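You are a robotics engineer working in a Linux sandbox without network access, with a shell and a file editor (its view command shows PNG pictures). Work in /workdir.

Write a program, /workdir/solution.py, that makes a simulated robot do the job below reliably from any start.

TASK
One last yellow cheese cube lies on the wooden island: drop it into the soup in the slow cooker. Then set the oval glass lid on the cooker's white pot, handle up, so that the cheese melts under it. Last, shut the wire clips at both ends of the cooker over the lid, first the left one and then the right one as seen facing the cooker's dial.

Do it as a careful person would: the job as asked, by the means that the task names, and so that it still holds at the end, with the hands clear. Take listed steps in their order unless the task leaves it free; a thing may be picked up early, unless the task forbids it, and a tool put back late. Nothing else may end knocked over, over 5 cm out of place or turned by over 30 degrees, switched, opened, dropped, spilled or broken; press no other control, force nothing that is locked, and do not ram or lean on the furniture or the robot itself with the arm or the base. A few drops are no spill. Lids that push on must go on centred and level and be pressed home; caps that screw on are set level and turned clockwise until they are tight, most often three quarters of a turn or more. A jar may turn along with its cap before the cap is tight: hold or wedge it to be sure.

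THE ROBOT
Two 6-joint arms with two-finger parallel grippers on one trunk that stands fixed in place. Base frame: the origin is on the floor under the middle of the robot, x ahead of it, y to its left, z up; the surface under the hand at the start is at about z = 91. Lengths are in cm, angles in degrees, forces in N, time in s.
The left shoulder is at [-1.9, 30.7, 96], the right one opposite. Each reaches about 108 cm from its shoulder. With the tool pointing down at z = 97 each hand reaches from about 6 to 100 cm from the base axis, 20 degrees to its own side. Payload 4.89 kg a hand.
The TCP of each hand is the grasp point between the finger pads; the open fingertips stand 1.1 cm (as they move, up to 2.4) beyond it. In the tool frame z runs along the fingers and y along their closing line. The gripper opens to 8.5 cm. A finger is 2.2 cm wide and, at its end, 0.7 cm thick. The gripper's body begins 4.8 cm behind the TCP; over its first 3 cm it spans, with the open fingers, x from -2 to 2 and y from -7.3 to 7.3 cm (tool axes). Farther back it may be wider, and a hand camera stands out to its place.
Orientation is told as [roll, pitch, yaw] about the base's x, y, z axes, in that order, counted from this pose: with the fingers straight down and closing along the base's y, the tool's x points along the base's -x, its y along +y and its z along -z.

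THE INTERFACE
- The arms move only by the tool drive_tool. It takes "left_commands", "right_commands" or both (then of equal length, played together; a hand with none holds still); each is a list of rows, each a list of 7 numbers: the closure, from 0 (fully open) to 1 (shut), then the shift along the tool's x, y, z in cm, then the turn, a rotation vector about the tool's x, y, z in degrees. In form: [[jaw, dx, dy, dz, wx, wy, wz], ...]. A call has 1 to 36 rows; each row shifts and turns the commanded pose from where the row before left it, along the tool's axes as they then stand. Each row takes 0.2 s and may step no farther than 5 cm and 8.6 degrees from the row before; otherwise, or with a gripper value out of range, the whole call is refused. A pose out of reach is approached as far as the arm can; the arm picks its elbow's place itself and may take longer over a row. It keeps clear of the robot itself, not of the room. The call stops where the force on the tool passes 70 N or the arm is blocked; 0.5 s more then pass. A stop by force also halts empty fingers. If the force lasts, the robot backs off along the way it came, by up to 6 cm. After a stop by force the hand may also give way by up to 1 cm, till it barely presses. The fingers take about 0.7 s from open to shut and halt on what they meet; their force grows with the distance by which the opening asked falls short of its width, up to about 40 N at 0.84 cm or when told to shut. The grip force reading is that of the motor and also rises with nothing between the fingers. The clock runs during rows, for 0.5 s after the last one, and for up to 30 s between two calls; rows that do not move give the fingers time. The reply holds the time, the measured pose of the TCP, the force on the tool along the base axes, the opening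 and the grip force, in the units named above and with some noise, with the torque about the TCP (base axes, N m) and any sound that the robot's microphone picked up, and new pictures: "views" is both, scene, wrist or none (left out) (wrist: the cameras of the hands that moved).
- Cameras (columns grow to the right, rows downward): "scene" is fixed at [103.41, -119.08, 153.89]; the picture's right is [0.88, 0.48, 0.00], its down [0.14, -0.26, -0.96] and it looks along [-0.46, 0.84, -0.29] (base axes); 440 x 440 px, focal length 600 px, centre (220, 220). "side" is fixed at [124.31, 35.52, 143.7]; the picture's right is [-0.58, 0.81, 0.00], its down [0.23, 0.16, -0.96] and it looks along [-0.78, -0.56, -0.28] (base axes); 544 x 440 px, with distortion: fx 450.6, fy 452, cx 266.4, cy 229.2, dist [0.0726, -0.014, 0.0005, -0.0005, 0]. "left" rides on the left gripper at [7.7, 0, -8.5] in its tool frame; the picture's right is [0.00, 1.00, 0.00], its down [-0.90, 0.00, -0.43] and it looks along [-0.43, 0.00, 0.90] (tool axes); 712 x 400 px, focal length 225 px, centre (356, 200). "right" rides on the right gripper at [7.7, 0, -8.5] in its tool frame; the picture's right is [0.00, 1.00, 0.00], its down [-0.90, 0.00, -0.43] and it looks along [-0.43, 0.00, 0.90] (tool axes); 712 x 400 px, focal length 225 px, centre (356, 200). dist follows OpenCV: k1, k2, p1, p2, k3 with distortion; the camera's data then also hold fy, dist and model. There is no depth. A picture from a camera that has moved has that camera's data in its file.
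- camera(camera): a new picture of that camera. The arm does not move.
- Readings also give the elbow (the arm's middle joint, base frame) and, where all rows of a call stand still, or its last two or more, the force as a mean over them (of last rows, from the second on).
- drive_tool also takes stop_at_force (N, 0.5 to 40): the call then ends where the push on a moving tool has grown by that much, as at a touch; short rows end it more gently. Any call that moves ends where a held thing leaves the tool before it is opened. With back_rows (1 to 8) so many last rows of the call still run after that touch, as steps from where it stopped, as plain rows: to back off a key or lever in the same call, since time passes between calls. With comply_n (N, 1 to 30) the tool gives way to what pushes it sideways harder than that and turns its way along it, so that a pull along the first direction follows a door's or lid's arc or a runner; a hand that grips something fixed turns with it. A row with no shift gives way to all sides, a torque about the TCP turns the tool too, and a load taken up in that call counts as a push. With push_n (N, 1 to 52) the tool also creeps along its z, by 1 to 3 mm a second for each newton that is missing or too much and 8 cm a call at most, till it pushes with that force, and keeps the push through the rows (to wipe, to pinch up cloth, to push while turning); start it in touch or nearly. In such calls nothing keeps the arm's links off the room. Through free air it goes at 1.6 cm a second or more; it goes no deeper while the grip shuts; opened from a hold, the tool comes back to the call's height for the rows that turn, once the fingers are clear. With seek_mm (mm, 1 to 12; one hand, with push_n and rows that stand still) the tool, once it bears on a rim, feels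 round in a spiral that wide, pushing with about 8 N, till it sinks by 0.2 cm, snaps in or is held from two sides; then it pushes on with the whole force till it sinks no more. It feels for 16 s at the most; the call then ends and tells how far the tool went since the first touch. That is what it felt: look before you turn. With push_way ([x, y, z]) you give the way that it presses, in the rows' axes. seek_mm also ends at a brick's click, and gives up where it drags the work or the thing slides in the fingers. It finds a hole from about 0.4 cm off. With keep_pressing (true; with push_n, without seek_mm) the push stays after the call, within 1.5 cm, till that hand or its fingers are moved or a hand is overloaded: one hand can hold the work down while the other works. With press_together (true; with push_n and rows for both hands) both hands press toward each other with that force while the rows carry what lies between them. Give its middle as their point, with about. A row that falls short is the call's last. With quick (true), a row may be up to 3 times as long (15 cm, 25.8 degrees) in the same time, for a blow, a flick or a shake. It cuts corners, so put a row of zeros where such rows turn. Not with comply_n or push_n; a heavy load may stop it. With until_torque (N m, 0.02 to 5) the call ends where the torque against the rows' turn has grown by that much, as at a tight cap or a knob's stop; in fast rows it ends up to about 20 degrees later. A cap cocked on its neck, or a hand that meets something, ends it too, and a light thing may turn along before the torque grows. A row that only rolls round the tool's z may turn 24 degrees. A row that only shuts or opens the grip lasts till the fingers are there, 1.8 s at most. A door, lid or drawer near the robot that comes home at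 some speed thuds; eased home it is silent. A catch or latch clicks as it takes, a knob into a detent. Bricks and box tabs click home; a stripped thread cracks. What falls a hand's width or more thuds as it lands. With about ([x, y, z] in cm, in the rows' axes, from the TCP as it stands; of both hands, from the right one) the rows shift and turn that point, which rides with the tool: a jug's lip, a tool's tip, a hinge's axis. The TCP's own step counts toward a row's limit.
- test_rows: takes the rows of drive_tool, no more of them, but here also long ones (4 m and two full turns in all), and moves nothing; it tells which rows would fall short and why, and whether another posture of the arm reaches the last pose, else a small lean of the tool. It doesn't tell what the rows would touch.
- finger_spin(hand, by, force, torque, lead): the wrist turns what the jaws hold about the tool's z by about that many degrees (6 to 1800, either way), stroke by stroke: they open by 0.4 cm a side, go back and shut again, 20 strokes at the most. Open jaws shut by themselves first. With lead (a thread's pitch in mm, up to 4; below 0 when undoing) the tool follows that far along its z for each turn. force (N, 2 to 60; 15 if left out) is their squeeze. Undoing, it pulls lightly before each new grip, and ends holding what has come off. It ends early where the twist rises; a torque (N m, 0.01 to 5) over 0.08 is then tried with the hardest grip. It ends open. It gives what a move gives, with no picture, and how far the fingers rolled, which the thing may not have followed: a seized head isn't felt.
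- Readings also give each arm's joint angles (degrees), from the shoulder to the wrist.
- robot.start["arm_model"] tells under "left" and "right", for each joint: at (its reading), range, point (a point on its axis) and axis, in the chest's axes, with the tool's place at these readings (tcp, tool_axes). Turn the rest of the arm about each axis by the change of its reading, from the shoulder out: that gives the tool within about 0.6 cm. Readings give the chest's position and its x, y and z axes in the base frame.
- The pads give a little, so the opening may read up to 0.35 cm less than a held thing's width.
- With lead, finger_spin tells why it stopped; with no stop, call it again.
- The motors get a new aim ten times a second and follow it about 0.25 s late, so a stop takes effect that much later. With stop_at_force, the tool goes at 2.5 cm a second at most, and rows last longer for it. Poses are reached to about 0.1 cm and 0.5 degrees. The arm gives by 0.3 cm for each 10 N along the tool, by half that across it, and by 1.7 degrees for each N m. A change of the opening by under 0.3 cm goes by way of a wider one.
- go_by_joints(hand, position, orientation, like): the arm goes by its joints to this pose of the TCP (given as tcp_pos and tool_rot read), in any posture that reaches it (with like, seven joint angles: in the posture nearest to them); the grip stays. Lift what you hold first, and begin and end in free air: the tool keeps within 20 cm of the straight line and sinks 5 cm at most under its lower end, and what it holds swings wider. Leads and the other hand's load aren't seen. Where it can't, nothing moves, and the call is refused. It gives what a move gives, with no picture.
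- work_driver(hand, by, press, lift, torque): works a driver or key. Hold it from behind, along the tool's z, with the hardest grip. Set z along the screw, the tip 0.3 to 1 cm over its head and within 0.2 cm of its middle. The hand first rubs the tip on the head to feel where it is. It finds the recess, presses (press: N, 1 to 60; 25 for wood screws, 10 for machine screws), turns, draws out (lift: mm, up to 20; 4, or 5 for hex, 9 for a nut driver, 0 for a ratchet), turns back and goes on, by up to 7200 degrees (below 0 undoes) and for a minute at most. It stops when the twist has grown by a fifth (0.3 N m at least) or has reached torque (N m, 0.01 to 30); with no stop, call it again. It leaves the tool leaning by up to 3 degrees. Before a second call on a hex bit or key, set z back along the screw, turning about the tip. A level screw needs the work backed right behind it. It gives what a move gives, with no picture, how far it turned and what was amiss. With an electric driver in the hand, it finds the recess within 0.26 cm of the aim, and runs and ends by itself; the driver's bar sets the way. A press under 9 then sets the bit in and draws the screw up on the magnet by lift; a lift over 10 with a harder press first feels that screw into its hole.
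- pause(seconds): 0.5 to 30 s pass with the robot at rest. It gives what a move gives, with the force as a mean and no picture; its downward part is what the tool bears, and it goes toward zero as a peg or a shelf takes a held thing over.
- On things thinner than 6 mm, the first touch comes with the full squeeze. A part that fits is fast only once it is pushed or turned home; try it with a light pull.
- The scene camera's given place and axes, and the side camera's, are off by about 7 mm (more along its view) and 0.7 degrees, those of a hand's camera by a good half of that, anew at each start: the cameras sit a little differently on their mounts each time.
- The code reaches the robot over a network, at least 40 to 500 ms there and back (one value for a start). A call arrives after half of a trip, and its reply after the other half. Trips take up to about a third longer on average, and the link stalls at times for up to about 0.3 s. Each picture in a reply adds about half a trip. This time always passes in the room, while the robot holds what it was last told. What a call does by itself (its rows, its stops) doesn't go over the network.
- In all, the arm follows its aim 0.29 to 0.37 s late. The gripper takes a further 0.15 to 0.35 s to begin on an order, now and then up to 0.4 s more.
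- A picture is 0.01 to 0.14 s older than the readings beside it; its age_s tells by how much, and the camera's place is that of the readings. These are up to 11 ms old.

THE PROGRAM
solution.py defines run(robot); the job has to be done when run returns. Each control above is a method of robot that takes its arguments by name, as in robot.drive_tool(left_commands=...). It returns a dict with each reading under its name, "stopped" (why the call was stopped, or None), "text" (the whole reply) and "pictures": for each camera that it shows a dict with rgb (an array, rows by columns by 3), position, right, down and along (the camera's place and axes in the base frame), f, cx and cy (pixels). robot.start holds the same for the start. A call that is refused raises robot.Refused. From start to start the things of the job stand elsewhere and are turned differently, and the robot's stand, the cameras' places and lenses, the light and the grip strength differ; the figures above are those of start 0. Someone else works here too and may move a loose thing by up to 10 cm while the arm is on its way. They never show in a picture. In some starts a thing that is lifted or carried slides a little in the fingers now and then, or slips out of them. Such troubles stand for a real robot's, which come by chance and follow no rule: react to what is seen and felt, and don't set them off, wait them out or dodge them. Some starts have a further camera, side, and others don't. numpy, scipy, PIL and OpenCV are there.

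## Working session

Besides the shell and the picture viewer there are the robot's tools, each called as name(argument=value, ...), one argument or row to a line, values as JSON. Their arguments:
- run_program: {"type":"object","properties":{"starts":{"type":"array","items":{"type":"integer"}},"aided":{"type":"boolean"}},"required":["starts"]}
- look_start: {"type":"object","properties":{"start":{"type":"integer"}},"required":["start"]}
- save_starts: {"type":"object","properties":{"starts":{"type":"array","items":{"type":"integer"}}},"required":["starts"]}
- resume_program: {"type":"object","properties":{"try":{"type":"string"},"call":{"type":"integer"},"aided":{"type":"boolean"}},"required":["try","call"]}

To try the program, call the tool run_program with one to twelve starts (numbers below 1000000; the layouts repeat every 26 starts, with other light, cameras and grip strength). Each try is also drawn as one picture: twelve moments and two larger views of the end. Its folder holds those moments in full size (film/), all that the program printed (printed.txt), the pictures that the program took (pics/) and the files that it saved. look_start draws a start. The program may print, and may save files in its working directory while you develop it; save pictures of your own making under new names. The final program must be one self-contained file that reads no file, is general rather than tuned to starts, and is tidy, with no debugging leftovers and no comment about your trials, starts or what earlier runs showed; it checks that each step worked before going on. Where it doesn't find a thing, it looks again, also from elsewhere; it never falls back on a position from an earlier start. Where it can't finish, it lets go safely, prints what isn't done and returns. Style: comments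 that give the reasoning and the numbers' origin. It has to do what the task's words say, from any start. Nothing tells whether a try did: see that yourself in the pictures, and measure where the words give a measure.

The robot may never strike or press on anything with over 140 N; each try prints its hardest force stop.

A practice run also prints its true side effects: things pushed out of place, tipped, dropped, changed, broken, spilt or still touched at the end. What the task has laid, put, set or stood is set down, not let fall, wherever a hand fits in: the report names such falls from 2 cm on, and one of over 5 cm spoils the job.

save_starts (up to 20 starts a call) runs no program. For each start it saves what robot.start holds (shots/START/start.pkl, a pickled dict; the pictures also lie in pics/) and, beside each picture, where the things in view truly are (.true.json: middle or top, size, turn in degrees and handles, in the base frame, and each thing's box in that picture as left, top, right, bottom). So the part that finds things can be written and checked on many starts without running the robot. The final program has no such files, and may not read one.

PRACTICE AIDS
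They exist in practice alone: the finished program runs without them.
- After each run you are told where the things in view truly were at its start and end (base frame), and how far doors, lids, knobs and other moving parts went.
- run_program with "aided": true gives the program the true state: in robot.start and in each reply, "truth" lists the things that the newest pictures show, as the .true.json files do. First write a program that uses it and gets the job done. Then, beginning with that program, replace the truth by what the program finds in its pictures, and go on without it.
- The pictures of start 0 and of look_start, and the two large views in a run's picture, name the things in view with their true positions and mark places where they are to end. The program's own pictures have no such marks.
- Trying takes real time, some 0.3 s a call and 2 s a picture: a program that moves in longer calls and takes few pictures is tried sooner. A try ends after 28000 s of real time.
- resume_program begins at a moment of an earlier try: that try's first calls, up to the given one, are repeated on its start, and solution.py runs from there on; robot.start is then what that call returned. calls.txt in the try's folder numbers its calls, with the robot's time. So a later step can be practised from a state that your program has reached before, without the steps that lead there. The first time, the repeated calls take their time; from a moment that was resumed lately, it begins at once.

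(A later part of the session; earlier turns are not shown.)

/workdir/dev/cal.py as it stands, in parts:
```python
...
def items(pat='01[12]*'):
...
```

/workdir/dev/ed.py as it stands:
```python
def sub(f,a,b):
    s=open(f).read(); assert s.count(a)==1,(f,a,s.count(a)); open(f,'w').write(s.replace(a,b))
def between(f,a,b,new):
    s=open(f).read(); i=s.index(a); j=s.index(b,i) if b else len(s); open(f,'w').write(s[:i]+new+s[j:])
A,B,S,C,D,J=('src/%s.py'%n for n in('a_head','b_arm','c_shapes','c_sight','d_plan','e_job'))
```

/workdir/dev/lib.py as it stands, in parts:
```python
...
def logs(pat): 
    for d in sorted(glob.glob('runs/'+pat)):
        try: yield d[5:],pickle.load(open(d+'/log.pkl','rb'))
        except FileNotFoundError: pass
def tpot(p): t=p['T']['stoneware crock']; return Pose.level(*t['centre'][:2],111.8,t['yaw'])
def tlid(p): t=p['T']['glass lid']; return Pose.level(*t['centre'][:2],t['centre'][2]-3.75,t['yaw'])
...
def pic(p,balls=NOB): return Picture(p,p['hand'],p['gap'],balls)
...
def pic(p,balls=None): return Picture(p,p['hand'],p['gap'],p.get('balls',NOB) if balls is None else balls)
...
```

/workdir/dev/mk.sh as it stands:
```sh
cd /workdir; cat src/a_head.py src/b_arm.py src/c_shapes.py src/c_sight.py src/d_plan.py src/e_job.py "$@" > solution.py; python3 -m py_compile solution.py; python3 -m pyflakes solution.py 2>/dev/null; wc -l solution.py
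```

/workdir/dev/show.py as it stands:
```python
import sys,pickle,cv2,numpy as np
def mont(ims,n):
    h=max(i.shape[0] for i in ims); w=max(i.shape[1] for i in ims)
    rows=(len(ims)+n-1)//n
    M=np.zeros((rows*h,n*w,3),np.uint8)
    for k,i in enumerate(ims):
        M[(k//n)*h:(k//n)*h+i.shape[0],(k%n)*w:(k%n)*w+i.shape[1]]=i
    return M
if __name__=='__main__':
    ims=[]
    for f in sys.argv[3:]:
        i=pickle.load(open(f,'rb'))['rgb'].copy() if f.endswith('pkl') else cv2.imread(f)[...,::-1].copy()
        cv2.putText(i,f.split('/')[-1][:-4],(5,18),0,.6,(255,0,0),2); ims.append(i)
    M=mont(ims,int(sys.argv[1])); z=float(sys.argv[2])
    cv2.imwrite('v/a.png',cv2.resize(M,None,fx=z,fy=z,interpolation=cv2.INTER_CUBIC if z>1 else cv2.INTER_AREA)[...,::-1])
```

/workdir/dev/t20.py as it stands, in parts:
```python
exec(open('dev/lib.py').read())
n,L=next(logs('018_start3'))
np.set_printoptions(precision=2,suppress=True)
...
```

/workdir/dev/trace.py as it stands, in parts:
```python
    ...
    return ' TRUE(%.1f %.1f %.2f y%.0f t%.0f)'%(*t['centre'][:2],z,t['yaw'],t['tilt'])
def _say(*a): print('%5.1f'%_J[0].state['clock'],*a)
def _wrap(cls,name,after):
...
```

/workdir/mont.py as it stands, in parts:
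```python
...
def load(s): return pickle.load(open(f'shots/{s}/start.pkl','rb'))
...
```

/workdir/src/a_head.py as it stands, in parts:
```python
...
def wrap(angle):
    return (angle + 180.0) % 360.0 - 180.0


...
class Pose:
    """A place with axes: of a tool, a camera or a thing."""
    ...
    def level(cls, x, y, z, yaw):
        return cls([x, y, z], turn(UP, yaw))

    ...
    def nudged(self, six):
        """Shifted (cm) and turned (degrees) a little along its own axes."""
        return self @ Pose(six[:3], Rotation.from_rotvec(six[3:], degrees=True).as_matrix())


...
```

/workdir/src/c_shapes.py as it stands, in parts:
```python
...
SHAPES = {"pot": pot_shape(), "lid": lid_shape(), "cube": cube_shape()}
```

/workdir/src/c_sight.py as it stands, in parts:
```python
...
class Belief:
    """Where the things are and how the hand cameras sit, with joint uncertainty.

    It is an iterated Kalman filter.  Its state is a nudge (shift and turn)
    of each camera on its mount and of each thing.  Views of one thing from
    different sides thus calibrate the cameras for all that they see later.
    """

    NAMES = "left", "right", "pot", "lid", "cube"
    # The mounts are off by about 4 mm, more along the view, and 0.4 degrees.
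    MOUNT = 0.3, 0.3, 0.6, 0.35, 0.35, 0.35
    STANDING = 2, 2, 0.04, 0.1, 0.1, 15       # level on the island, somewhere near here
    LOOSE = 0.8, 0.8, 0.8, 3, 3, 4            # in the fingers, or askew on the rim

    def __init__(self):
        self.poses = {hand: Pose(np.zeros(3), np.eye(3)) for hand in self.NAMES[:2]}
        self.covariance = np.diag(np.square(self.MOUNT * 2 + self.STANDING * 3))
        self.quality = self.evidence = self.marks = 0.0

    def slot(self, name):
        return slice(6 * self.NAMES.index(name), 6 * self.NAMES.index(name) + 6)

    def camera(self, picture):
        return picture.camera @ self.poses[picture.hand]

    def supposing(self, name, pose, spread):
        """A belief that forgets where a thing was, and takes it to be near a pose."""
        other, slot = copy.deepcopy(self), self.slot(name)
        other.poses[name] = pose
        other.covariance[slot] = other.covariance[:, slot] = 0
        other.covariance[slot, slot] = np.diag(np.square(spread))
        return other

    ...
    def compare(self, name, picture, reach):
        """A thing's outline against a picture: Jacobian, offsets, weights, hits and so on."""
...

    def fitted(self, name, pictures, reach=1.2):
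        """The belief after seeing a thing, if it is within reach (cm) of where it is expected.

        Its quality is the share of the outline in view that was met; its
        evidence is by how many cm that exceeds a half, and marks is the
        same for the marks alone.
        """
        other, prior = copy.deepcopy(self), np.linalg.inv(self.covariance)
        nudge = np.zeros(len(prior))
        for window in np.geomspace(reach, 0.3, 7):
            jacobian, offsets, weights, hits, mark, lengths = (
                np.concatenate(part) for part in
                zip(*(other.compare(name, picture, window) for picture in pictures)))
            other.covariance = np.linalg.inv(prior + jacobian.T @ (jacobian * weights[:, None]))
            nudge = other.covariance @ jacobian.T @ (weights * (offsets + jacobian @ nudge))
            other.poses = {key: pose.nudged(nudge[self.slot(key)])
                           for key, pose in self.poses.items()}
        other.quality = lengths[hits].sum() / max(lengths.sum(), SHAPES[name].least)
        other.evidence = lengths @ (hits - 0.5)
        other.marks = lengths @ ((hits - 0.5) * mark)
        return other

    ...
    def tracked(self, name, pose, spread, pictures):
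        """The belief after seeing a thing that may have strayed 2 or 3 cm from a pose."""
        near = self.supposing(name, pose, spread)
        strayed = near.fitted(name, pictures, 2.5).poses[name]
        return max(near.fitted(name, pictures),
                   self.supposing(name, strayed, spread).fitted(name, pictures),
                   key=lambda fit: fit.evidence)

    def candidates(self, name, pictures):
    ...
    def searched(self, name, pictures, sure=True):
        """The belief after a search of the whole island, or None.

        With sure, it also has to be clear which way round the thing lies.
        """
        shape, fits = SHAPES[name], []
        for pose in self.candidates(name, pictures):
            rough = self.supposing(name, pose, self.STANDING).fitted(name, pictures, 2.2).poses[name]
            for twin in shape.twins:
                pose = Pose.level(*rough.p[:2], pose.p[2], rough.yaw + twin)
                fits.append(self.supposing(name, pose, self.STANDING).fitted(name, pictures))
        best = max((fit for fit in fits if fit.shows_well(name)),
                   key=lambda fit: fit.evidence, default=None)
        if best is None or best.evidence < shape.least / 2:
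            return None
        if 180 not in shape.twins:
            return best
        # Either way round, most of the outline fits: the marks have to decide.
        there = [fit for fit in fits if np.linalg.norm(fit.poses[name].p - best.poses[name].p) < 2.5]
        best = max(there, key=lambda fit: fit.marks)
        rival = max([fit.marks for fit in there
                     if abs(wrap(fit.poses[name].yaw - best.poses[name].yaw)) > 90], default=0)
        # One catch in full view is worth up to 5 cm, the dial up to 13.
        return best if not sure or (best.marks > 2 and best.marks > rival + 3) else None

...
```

View /workdir/v/a.png

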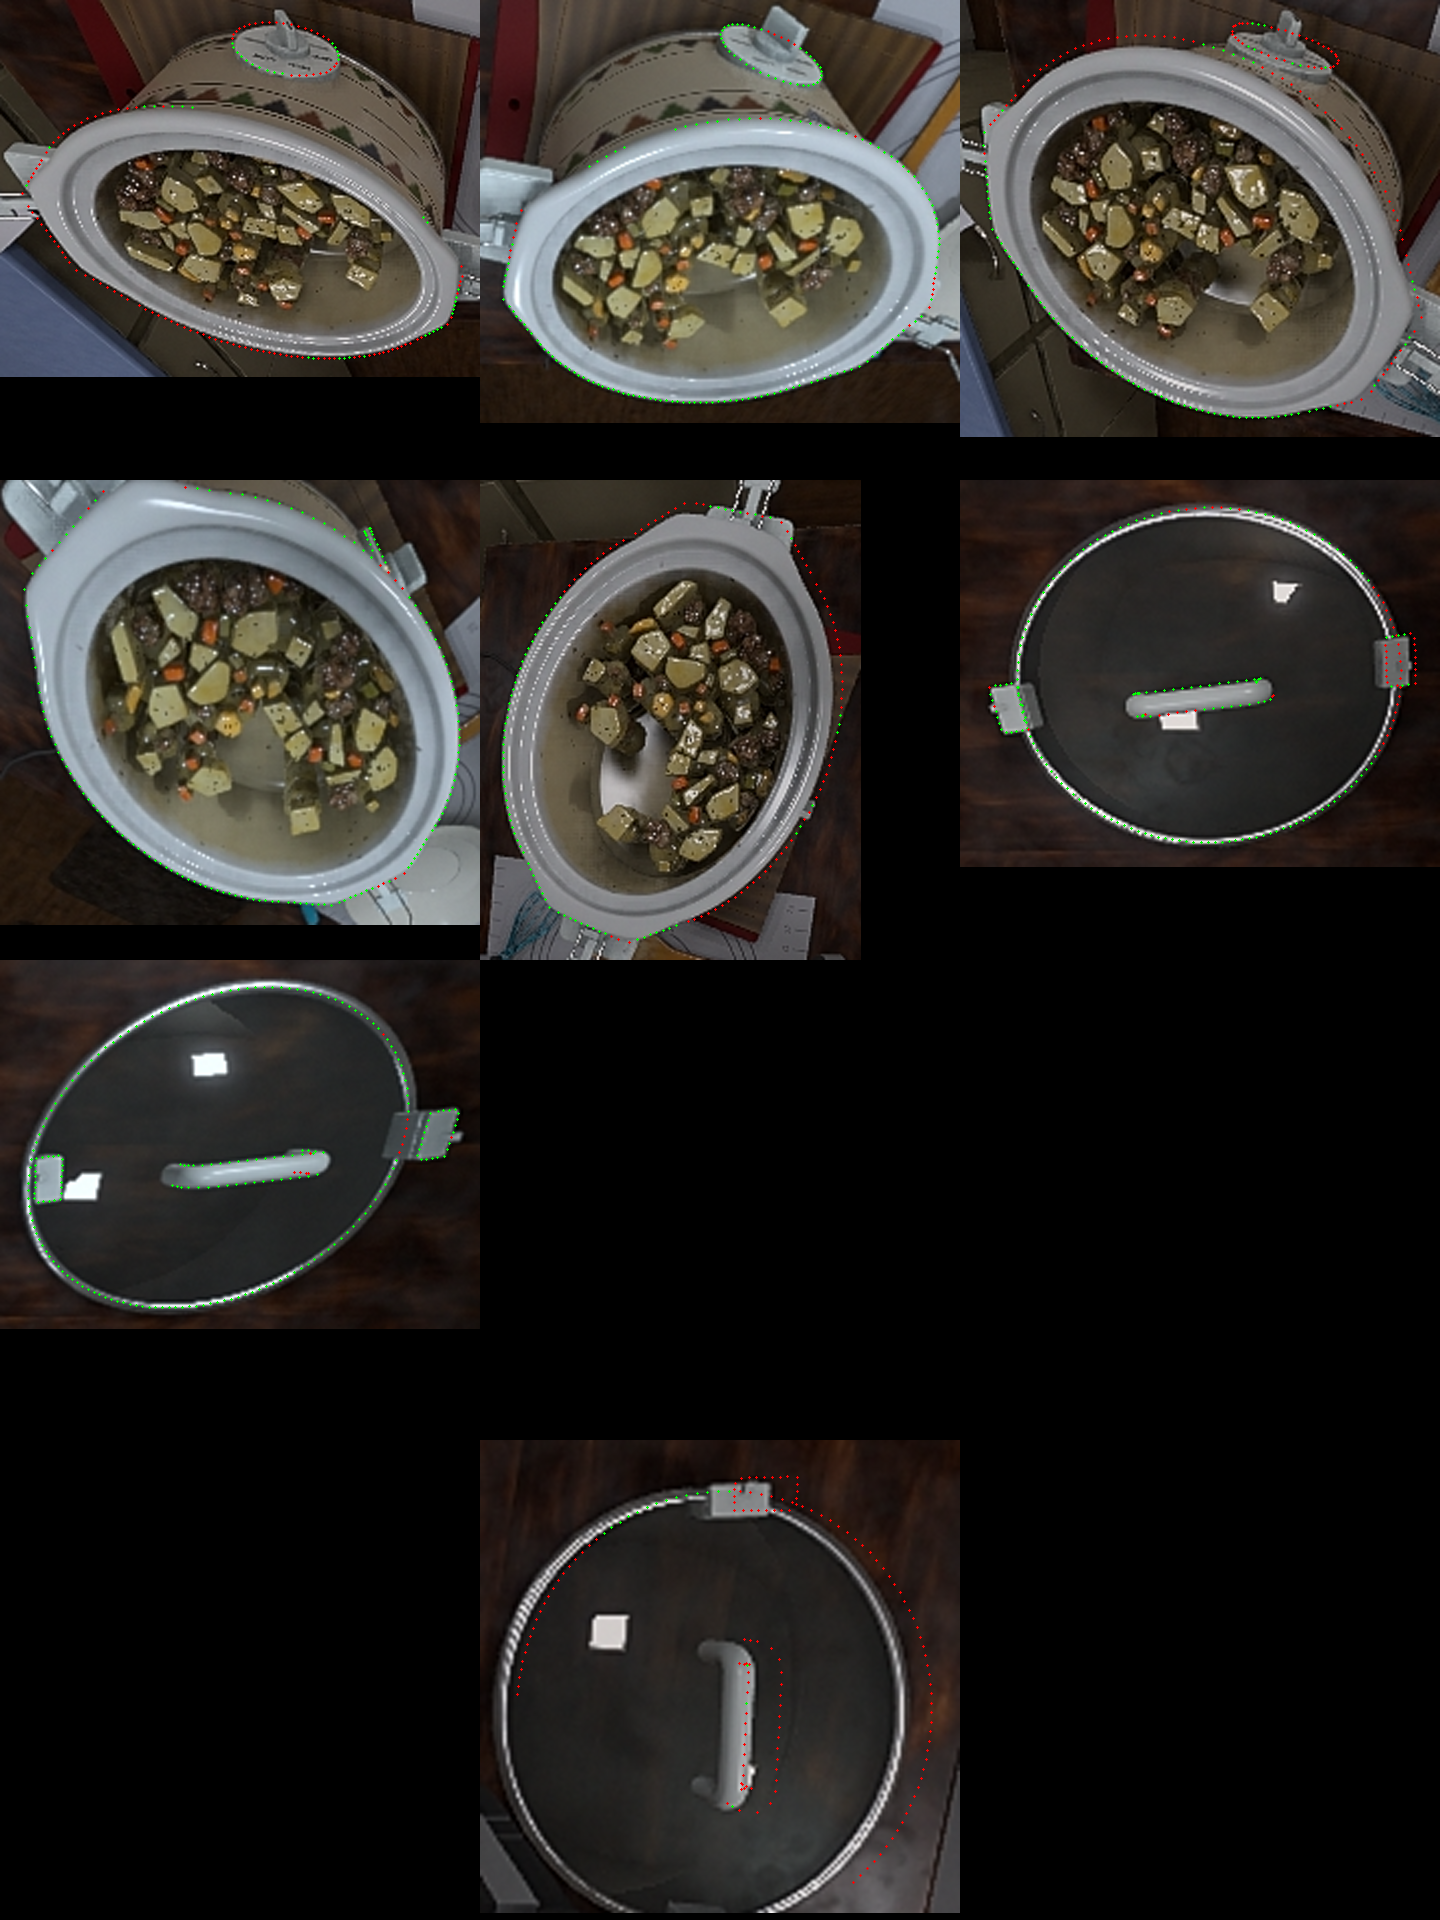

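```bash
cd /workdir && cat > dev/t21.py <<'E'
exec(open('dev/lib.py').read())
import time
n,L=next(logs('018_start3'))
np.set_printoptions(precision=2,suppress=True)
def fitted(self,name,pictures,wins):
        other, prior = copy.deepcopy(self), np.linalg.inv(self.covariance)
        nudge = np.zeros(len(prior))
        for window in wins:
            jacobian, offsets, weights, hits, mark, lengths = (
                np.concatenate(part) for part in
                zip(*(other.compare(name, picture, window) for picture in pictures)))
            other.covariance = np.linalg.inv(prior + jacobian.T @ (jacobian * weights[:, None]))
            nudge = other.covariance @ jacobian.T @ (weights * (offsets + jacobian @ nudge))
            other.poses = {key: pose.nudged(nudge[self.slot(key)])
                           for key, pose in self.poses.items()}
        other.quality = lengths[hits].sum() / max(lengths.sum(), SHAPES[name].least)
        other.evidence = lengths @ (hits - 0.5)
        return other
def rep(B,n): print('  ',n,B.poses[n].p,'%.1f q%.2f e%.0f'%(B.poses[n].yaw,B.quality,B.evidence),*[(h,B.poses[h].p,Rotation.from_matrix(B.poses[h].R).as_rotvec(degrees=True)) for h in('left','right')])
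P=[pic(p) for p in L[:7]]
for sel in (P[:6],P[3:7],P):
  print(len(sel))
  for wins in (np.geomspace(1.2,.3,7),np.geomspace(2.2,.3,7),np.geomspace(2.2,.3,14),np.geomspace(3,.3,10)):
    B=fitted(Belief().supposing('pot',tpot(L[5]),Belief.STANDING),'pot',sel,wins); rep(B,'pot')
    B=fitted(B.supposing('lid',tlid(L[5]),Belief.STANDING),'lid',sel,wins); rep(B,'lid')
E
python3 dev/t21.py; python3 - <<'E'
import pickle
L=pickle.load(open('/workdir/runs/018_start3/log.pkl','rb'))
print({k:v for k,v in L[0].items() if k in('f','cx','cy','fy','dist','model')},{k:v for k,v in L[1].items() if k in('f','cx','cy','fy','dist','model')},L[0].keys())
E
```

```text
6
   pot [ 69.92 -14.99 111.81] -104.0 q0.72 e103 ('left', array([ 0.01,  0.05, -0.65]), array([ 0.17, -0.34, -0.1 ])) ('right', array([-0.33,  0.07, -0.21]), array([-0.05, -0.09,  0.04]))
   lid [33.1   0.21 91.04] -84.0 q0.83 e98 ('left', array([-0.04, -0.03, -0.84]), array([ 0.17, -0.32, -0.1 ])) ('right', array([-0.19,  0.03, -0.28]), array([-0.02, -0.32,  0.17]))
   pot [ 69.96 -15.   111.8 ] -104.0 q0.93 e200 ('left', array([ 0.  ,  0.11, -1.56]), array([ 0.19, -0.21,  0.08])) ('right', array([-0.35,  0.08, -0.18]), array([-0.04, -0.09,  0.04]))
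   lid [33.05  0.18 91.05] -83.9 q0.93 e129 ('left', array([-0.  ,  0.1 , -1.57]), array([ 0.2 , -0.22,  0.07])) ('right', array([-0.33,  0.02, -0.2 ]), array([-0.09, -0.12,  0.07]))
   pot [ 69.96 -15.   111.8 ] -104.0 q0.93 e199 ('left', array([ 0.  ,  0.11, -1.56]), array([ 0.19, -0.21,  0.08])) ('right', array([-0.35,  0.08, -0.19]), array([-0.05, -0.09,  0.04]))
   lid [33.05  0.18 91.05] -83.9 q0.93 e129 ('left', array([-0.  ,  0.1 , -1.57]), array([ 0.2 , -0.22,  0.07])) ('right', array([-0.33,  0.02, -0.21]), array([-0.1 , -0.12,  0.07]))
   pot [ 69.96 -15.   111.8 ] -104.0 q0.92 e199 ('left', array([ 0.  ,  0.11, -1.56]), array([ 0.19, -0.21,  0.08])) ('right', array([-0.35,  0.08, -0.19]), array([-0.04, -0.09,  0.04]))
   lid [33.05  0.18 91.05] -83.9 q0.93 e129 ('left', array([-0.  ,  0.1 , -1.57]), array([ 0.2 , -0.22,  0.07])) ('right', array([-0.33,  0.03, -0.21]), array([-0.09, -0.12,  0.07]))
4
   pot [ 69.96 -15.05 111.79] -104.0 q0.92 e176 ('left', array([-0.12,  0.03, -1.56]), array([ 0.1 , -0.14,  0.12])) ('right', array([-0.35,  0.08, -0.2 ]), array([-0.02, -0.17,  0.08]))
   lid [33.01  0.23 91.04] -83.9 q0.90 e51 ('left', array([-0.11,  0.04, -1.57]), array([ 0.12, -0.14,  0.09])) ('right', array([-0.38,  0.07, -0.2 ]), array([-0.04, -0.13,  0.1 ]))
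   pot [ 69.96 -15.05 111.79] -104.0 q0.92 e176 ('left', array([-0.12,  0.03, -1.56]), array([ 0.11, -0.13,  0.12])) ('right', array([-0.35,  0.08, -0.19]), array([-0.02, -0.17,  0.08]))
   lid [33.01  0.23 91.04] -84.0 q0.90 e50 ('left', array([-0.12,  0.05, -1.57]), array([ 0.13, -0.13,  0.1 ])) ('right', array([-0.38,  0.07, -0.2 ]), array([-0.04, -0.13,  0.1 ]))
   pot [ 69.96 -15.05 111.79] -104.0 q0.92 e177 ('left', array([-0.13,  0.03, -1.56]), array([ 0.11, -0.13,  0.11])) ('right', array([-0.35,  0.07, -0.2 ]), array([-0.02, -0.17,  0.08]))
   lid [33.01  0.23 91.04] -83.9 q0.90 e51 ('left', array([-0.12,  0.05, -1.57]), array([ 0.13, -0.13,  0.09])) ('right', array([-0.37,  0.06, -0.2 ]), array([-0.04, -0.13,  0.09]))
   pot [ 69.96 -15.05 111.79] -104.0 q0.92 e177 ('left', array([-0.13,  0.03, -1.56]), array([ 0.11, -0.13,  0.12])) ('right', array([-0.35,  0.07, -0.2 ]), array([-0.02, -0.17,  0.08]))
   lid [33.01  0.23 91.04] -84.0 q0.90 e51 ('left', array([-0.12,  0.05, -1.57]), array([ 0.13, -0.13,  0.1 ])) ('right', array([-0.38,  0.07, -0.2 ]), array([-0.04, -0.13,  0.1 ]))
7
   pot [ 69.93 -15.07 111.8 ] -104.1 q0.70 e115 ('left', array([ 0.07,  0.19, -1.18]), array([ 0.27, -0.4 ,  0.06])) ('right', array([-0.32,  0.05, -0.23]), array([-0.05, -0.21,  0.09]))
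   lid [33.13  0.21 91.03] -83.8 q0.92 e164 ('left', array([-0.12,  0.13, -1.36]), array([ 0.19, -0.11,  0.04])) ('right', array([-0.29,  0.07, -0.25]), array([-0.05, -0.22,  0.13]))
   pot [ 69.95 -15.05 111.8 ] -104.0 q0.92 e236 ('left', array([-0.05,  0.08, -1.57]), array([ 0.16, -0.21,  0.07])) ('right', array([-0.34,  0.07, -0.21]), array([-0.05, -0.17,  0.07]))
   lid [33.05  0.17 91.04] -83.9 q0.92 e165 ('left', array([-0.04,  0.09, -1.57]), array([ 0.19, -0.21,  0.05])) ('right', array([-0.36,  0.03, -0.22]), array([-0.09, -0.13,  0.07]))
   pot [ 69.95 -15.05 111.8 ] -104.0 q0.92 e234 ('left', array([-0.05,  0.08, -1.57]), array([ 0.16, -0.21,  0.07])) ('right', array([-0.34,  0.06, -0.21]), array([-0.05, -0.17,  0.07]))
   lid [33.05  0.17 91.04] -83.9 q0.92 e165 ('left', array([-0.04,  0.1 , -1.57]), array([ 0.19, -0.21,  0.05])) ('right', array([-0.36,  0.03, -0.22]), array([-0.09, -0.13,  0.07]))
   pot [ 69.95 -15.05 111.8 ] -104.0 q0.92 e235 ('left', array([-0.05,  0.08, -1.57]), array([ 0.16, -0.21,  0.07])) ('right', array([-0.34,  0.06, -0.21]), array([-0.05, -0.17,  0.07]))
   lid [33.05  0.17 91.04] -83.9 q0.92 e165 ('left', array([-0.04,  0.1 , -1.57]), array([ 0.19, -0.21,  0.05])) ('right', array([-0.36,  0.03, -0.22]), array([-0.09, -0.13,  0.07]))
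{'f': 225.0, 'cx': 356.0, 'cy': 200.0} {'f': 225.0, 'cx': 356.0, 'cy': 200.0} dict_keys(['position', 'right', 'down', 'along', 'f', 'cx', 'cy', 'age_s', 'rgb', 'tag', 'hand', 'tcp', 'R', 'gap', 'T', 'balls', 'clock', 'poses', 'cov'])
```

```bash
cd /workdir && cat dev/t12.py && python3 - <<'E'
exec(open('dev/ed.py').read())
sub(C,"""        near = self.supposing(name, pose, spread)
        strayed = near.fitted(name, pictures, 2.5).poses[name]
        return max(near.fitted(name, pictures),
                   self.supposing(name, strayed, spread).fitted(name, pictures),
                   key=lambda fit: fit.evidence)
""","""        near = self.supposing(name, pose, spread)
        strayed = near.fitted(name, pictures, self.FAR)
        return max(near.fitted(name, pictures), strayed,
                   self.supposing(name, strayed.poses[name], spread).fitted(name, pictures),
                   key=lambda fit: fit.evidence)
""")
sub(C,"""            rough = self.supposing(name, pose, self.STANDING).fitted(name, pictures, 2.2).poses[name]
            for twin in shape.twins:
                pose = Pose.level(*rough.p[:2], pose.p[2], rough.yaw + twin)
                fits.append(self.supposing(name, pose, self.STANDING).fitted(name, pictures))
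""","""            near = self.supposing(name, pose, self.STANDING)
            rough = near.fitted(name, pictures, self.FAR).poses[name]
            for twin in shape.twins:
                near = self.supposing(name, Pose.level(*rough.p[:2], pose.p[2], rough.yaw + twin),
                                      self.STANDING)
                fits.append(max(near.fitted(name, pictures), near.fitted(name, pictures, self.FAR),
                                key=lambda fit: fit.evidence))
""")
sub(C,"""    MOUNT = 0.3, 0.3, 0.6, 0.35, 0.35, 0.35
""","""    MOUNT = 0.3, 0.3, 0.8, 0.35, 0.35, 0.35
""")
sub(C,"""    LOOSE = 0.8, 0.8, 0.8, 3, 3, 4            # in the fingers, or askew on the rim
""","""    LOOSE = 0.8, 0.8, 0.8, 3, 3, 4            # in the fingers, or askew on the rim
    # How far (cm) from its expected place an edge is looked for.  A short
    # reach is seldom led astray; a long one copes with a mount that is far off.
    NEAR, FAR = 1.2, 2.5
""")
sub(C,"def fitted(self, name, pictures, reach=1.2):","def fitted(self, name, pictures, reach=NEAR):")
E
cat > dev/t22.py <<'E'
exec(open('dev/lib.py').read())
import time
np.set_printoptions(precision=2,suppress=True)
for n,L in logs(sys.argv[1]):
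    k=[i for i,p in enumerate(L) if p['tag'].startswith(('survey','look/survey'))]
    if not k or 'balls' not in L[0]: continue
    P=[pic(p) for p in L[:k[-1]+3]]; B=Belief(); s=n+' %d'%len(P); t0=time.process_time()
    g=B.searched('pot',P[:-2],sure=False)
    if g: B=B.supposing('pot',g.poses['pot'],Belief.STANDING)
    else: s+=' NOGUESS'
    for name,tr in(('pot',tpot),('lid',tlid),('cube',tcube)):
        f=B.searched(name,P)
        if not f: s+=' | %s none'%name; continue
        B=f
        try: t=tr(L[k[-1]+2]); d=B.poses[name].p-t.p; y=wrap(B.poses[name].yaw-t.yaw); y=(y+45)%90-45 if name=='cube' else y
        except KeyError: d=np.zeros(3)*np.nan; y=0
        s+=' | %s %.2f %.1f q%.2f e%.0f m%.0f'%(name,np.linalg.norm(d),y,B.quality,B.evidence,B.marks)
    print(s,'z %.2f %.2f'%(B.poses['left'].p[2],B.poses['right'].p[2]),'%.0fs'%(time.process_time()-t0),flush=True)
E
(python3 dev/t22.py '01[12]*' > /tmp/o1 2>&1 &  python3 dev/t22.py '01[38]*' > /tmp/o2 2>&1; wait; cat /tmp/o1 /tmp/o2)
```

```text
exec(open('dev/lib.py').read())
def es(b,name,t):
    if not b: return name+' NONE'
    d=b.poses[name]; e=d.p-t.p; y=wrap(d.yaw-t.yaw) if name!='cube' else (d.yaw-t.yaw+45)%90-45
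    return f"{name}[{e[0]:+.2f} {e[1]:+.2f} {e[2]:+.2f} {y:+.1f}"+(f" t{d.tilt:.1f}" if d.tilt>.3 else '')+f" q{b.quality:.2f} e{b.evidence:.0f} m{b.marks:.0f}]"
for pat in sys.argv[1:]:
  for n,L in logs(pat):
    k=6 if n<'013' else [i for i,p in enumerate(L) if 'reach_for' in p['tag']][0]
    P=[pic(p) for p in L[:k]]; r=L[k-1]
    g=Belief().searched('pot',P[:4],sure=False); o=n+' rough '+es(g,'pot',tpot(r))
    B=Belief().supposing('pot',g.poses['pot'],Belief.STANDING) if g else Belief()
    if not n.startswith('011'):
      for name,t in(('pot',tpot),('lid',tlid),('cube',tcube)):
        b=B.searched(name,P); o+=' '+es(b,name,t(r)); B=b or B
    print(o)
013_start22 8 | pot 0.09 -0.1 q0.93 e244 m78 | lid 0.03 -0.5 q0.96 e243 m32 | cube 0.09 0.5 q0.98 e20 m0 z -0.58 0.40 30s
013_start52 6 | pot 0.06 0.1 q0.91 e192 m43 | lid 0.15 -0.2 q0.93 e116 m18 | cube 0.10 5.4 q0.99 e7 m0 z 0.67 0.55 16s
013_start6 6 | pot 0.18 -0.1 q0.93 e177 m59 | lid 0.09 0.0 q0.94 e260 m37 | cube 0.10 1.3 q0.95 e16 m0 z -0.32 0.48 20s
013_start8 6 | pot 0.09 0.1 q0.93 e170 m55 | lid 0.05 0.3 q0.94 e229 m41 | cube 0.12 8.8 q0.94 e15 m0 z -0.37 -0.12 17s
018_start10 6 | pot 0.30 -0.1 q0.91 e173 m51 | lid 0.11 0.1 q0.96 e141 m18 | cube 0.09 5.5 q0.96 e6 m0 z -0.01 0.28 17s
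018_start22 6 | pot 0.11 0.1 q0.94 e178 m58 | lid 0.05 -0.4 q0.95 e222 m28 | cube 0.10 7.0 q0.98 e15 m0 z -0.53 0.41 19s
018_start3 6 | pot 0.05 -0.0 q0.93 e199 m44 | lid 0.07 0.1 q0.93 e129 m20 | cube 0.06 3.1 q1.00 e7 m0 z -1.57 -0.20 18s
018_start6 6 | pot 0.20 -0.1 q0.94 e184 m61 | lid 0.13 0.0 q0.94 e263 m37 | cube 0.12 2.4 q0.96 e16 m0 z -0.35 0.48 21s
```

```bash
cd /workdir && python3 - <<'E'
exec(open('dev/ed.py').read())
sub('dev/trace.py',"def _say(*a): print('%5.1f'%_J[0].state['clock'],*a)","_F=open('trace.txt','w')\ndef _say(*a): print('%5.1f'%_J[0].state['clock'],*a,file=_F,flush=True)")
E
sh dev/mk.sh dev/trace.py
```

```text
1415 solution.py
```

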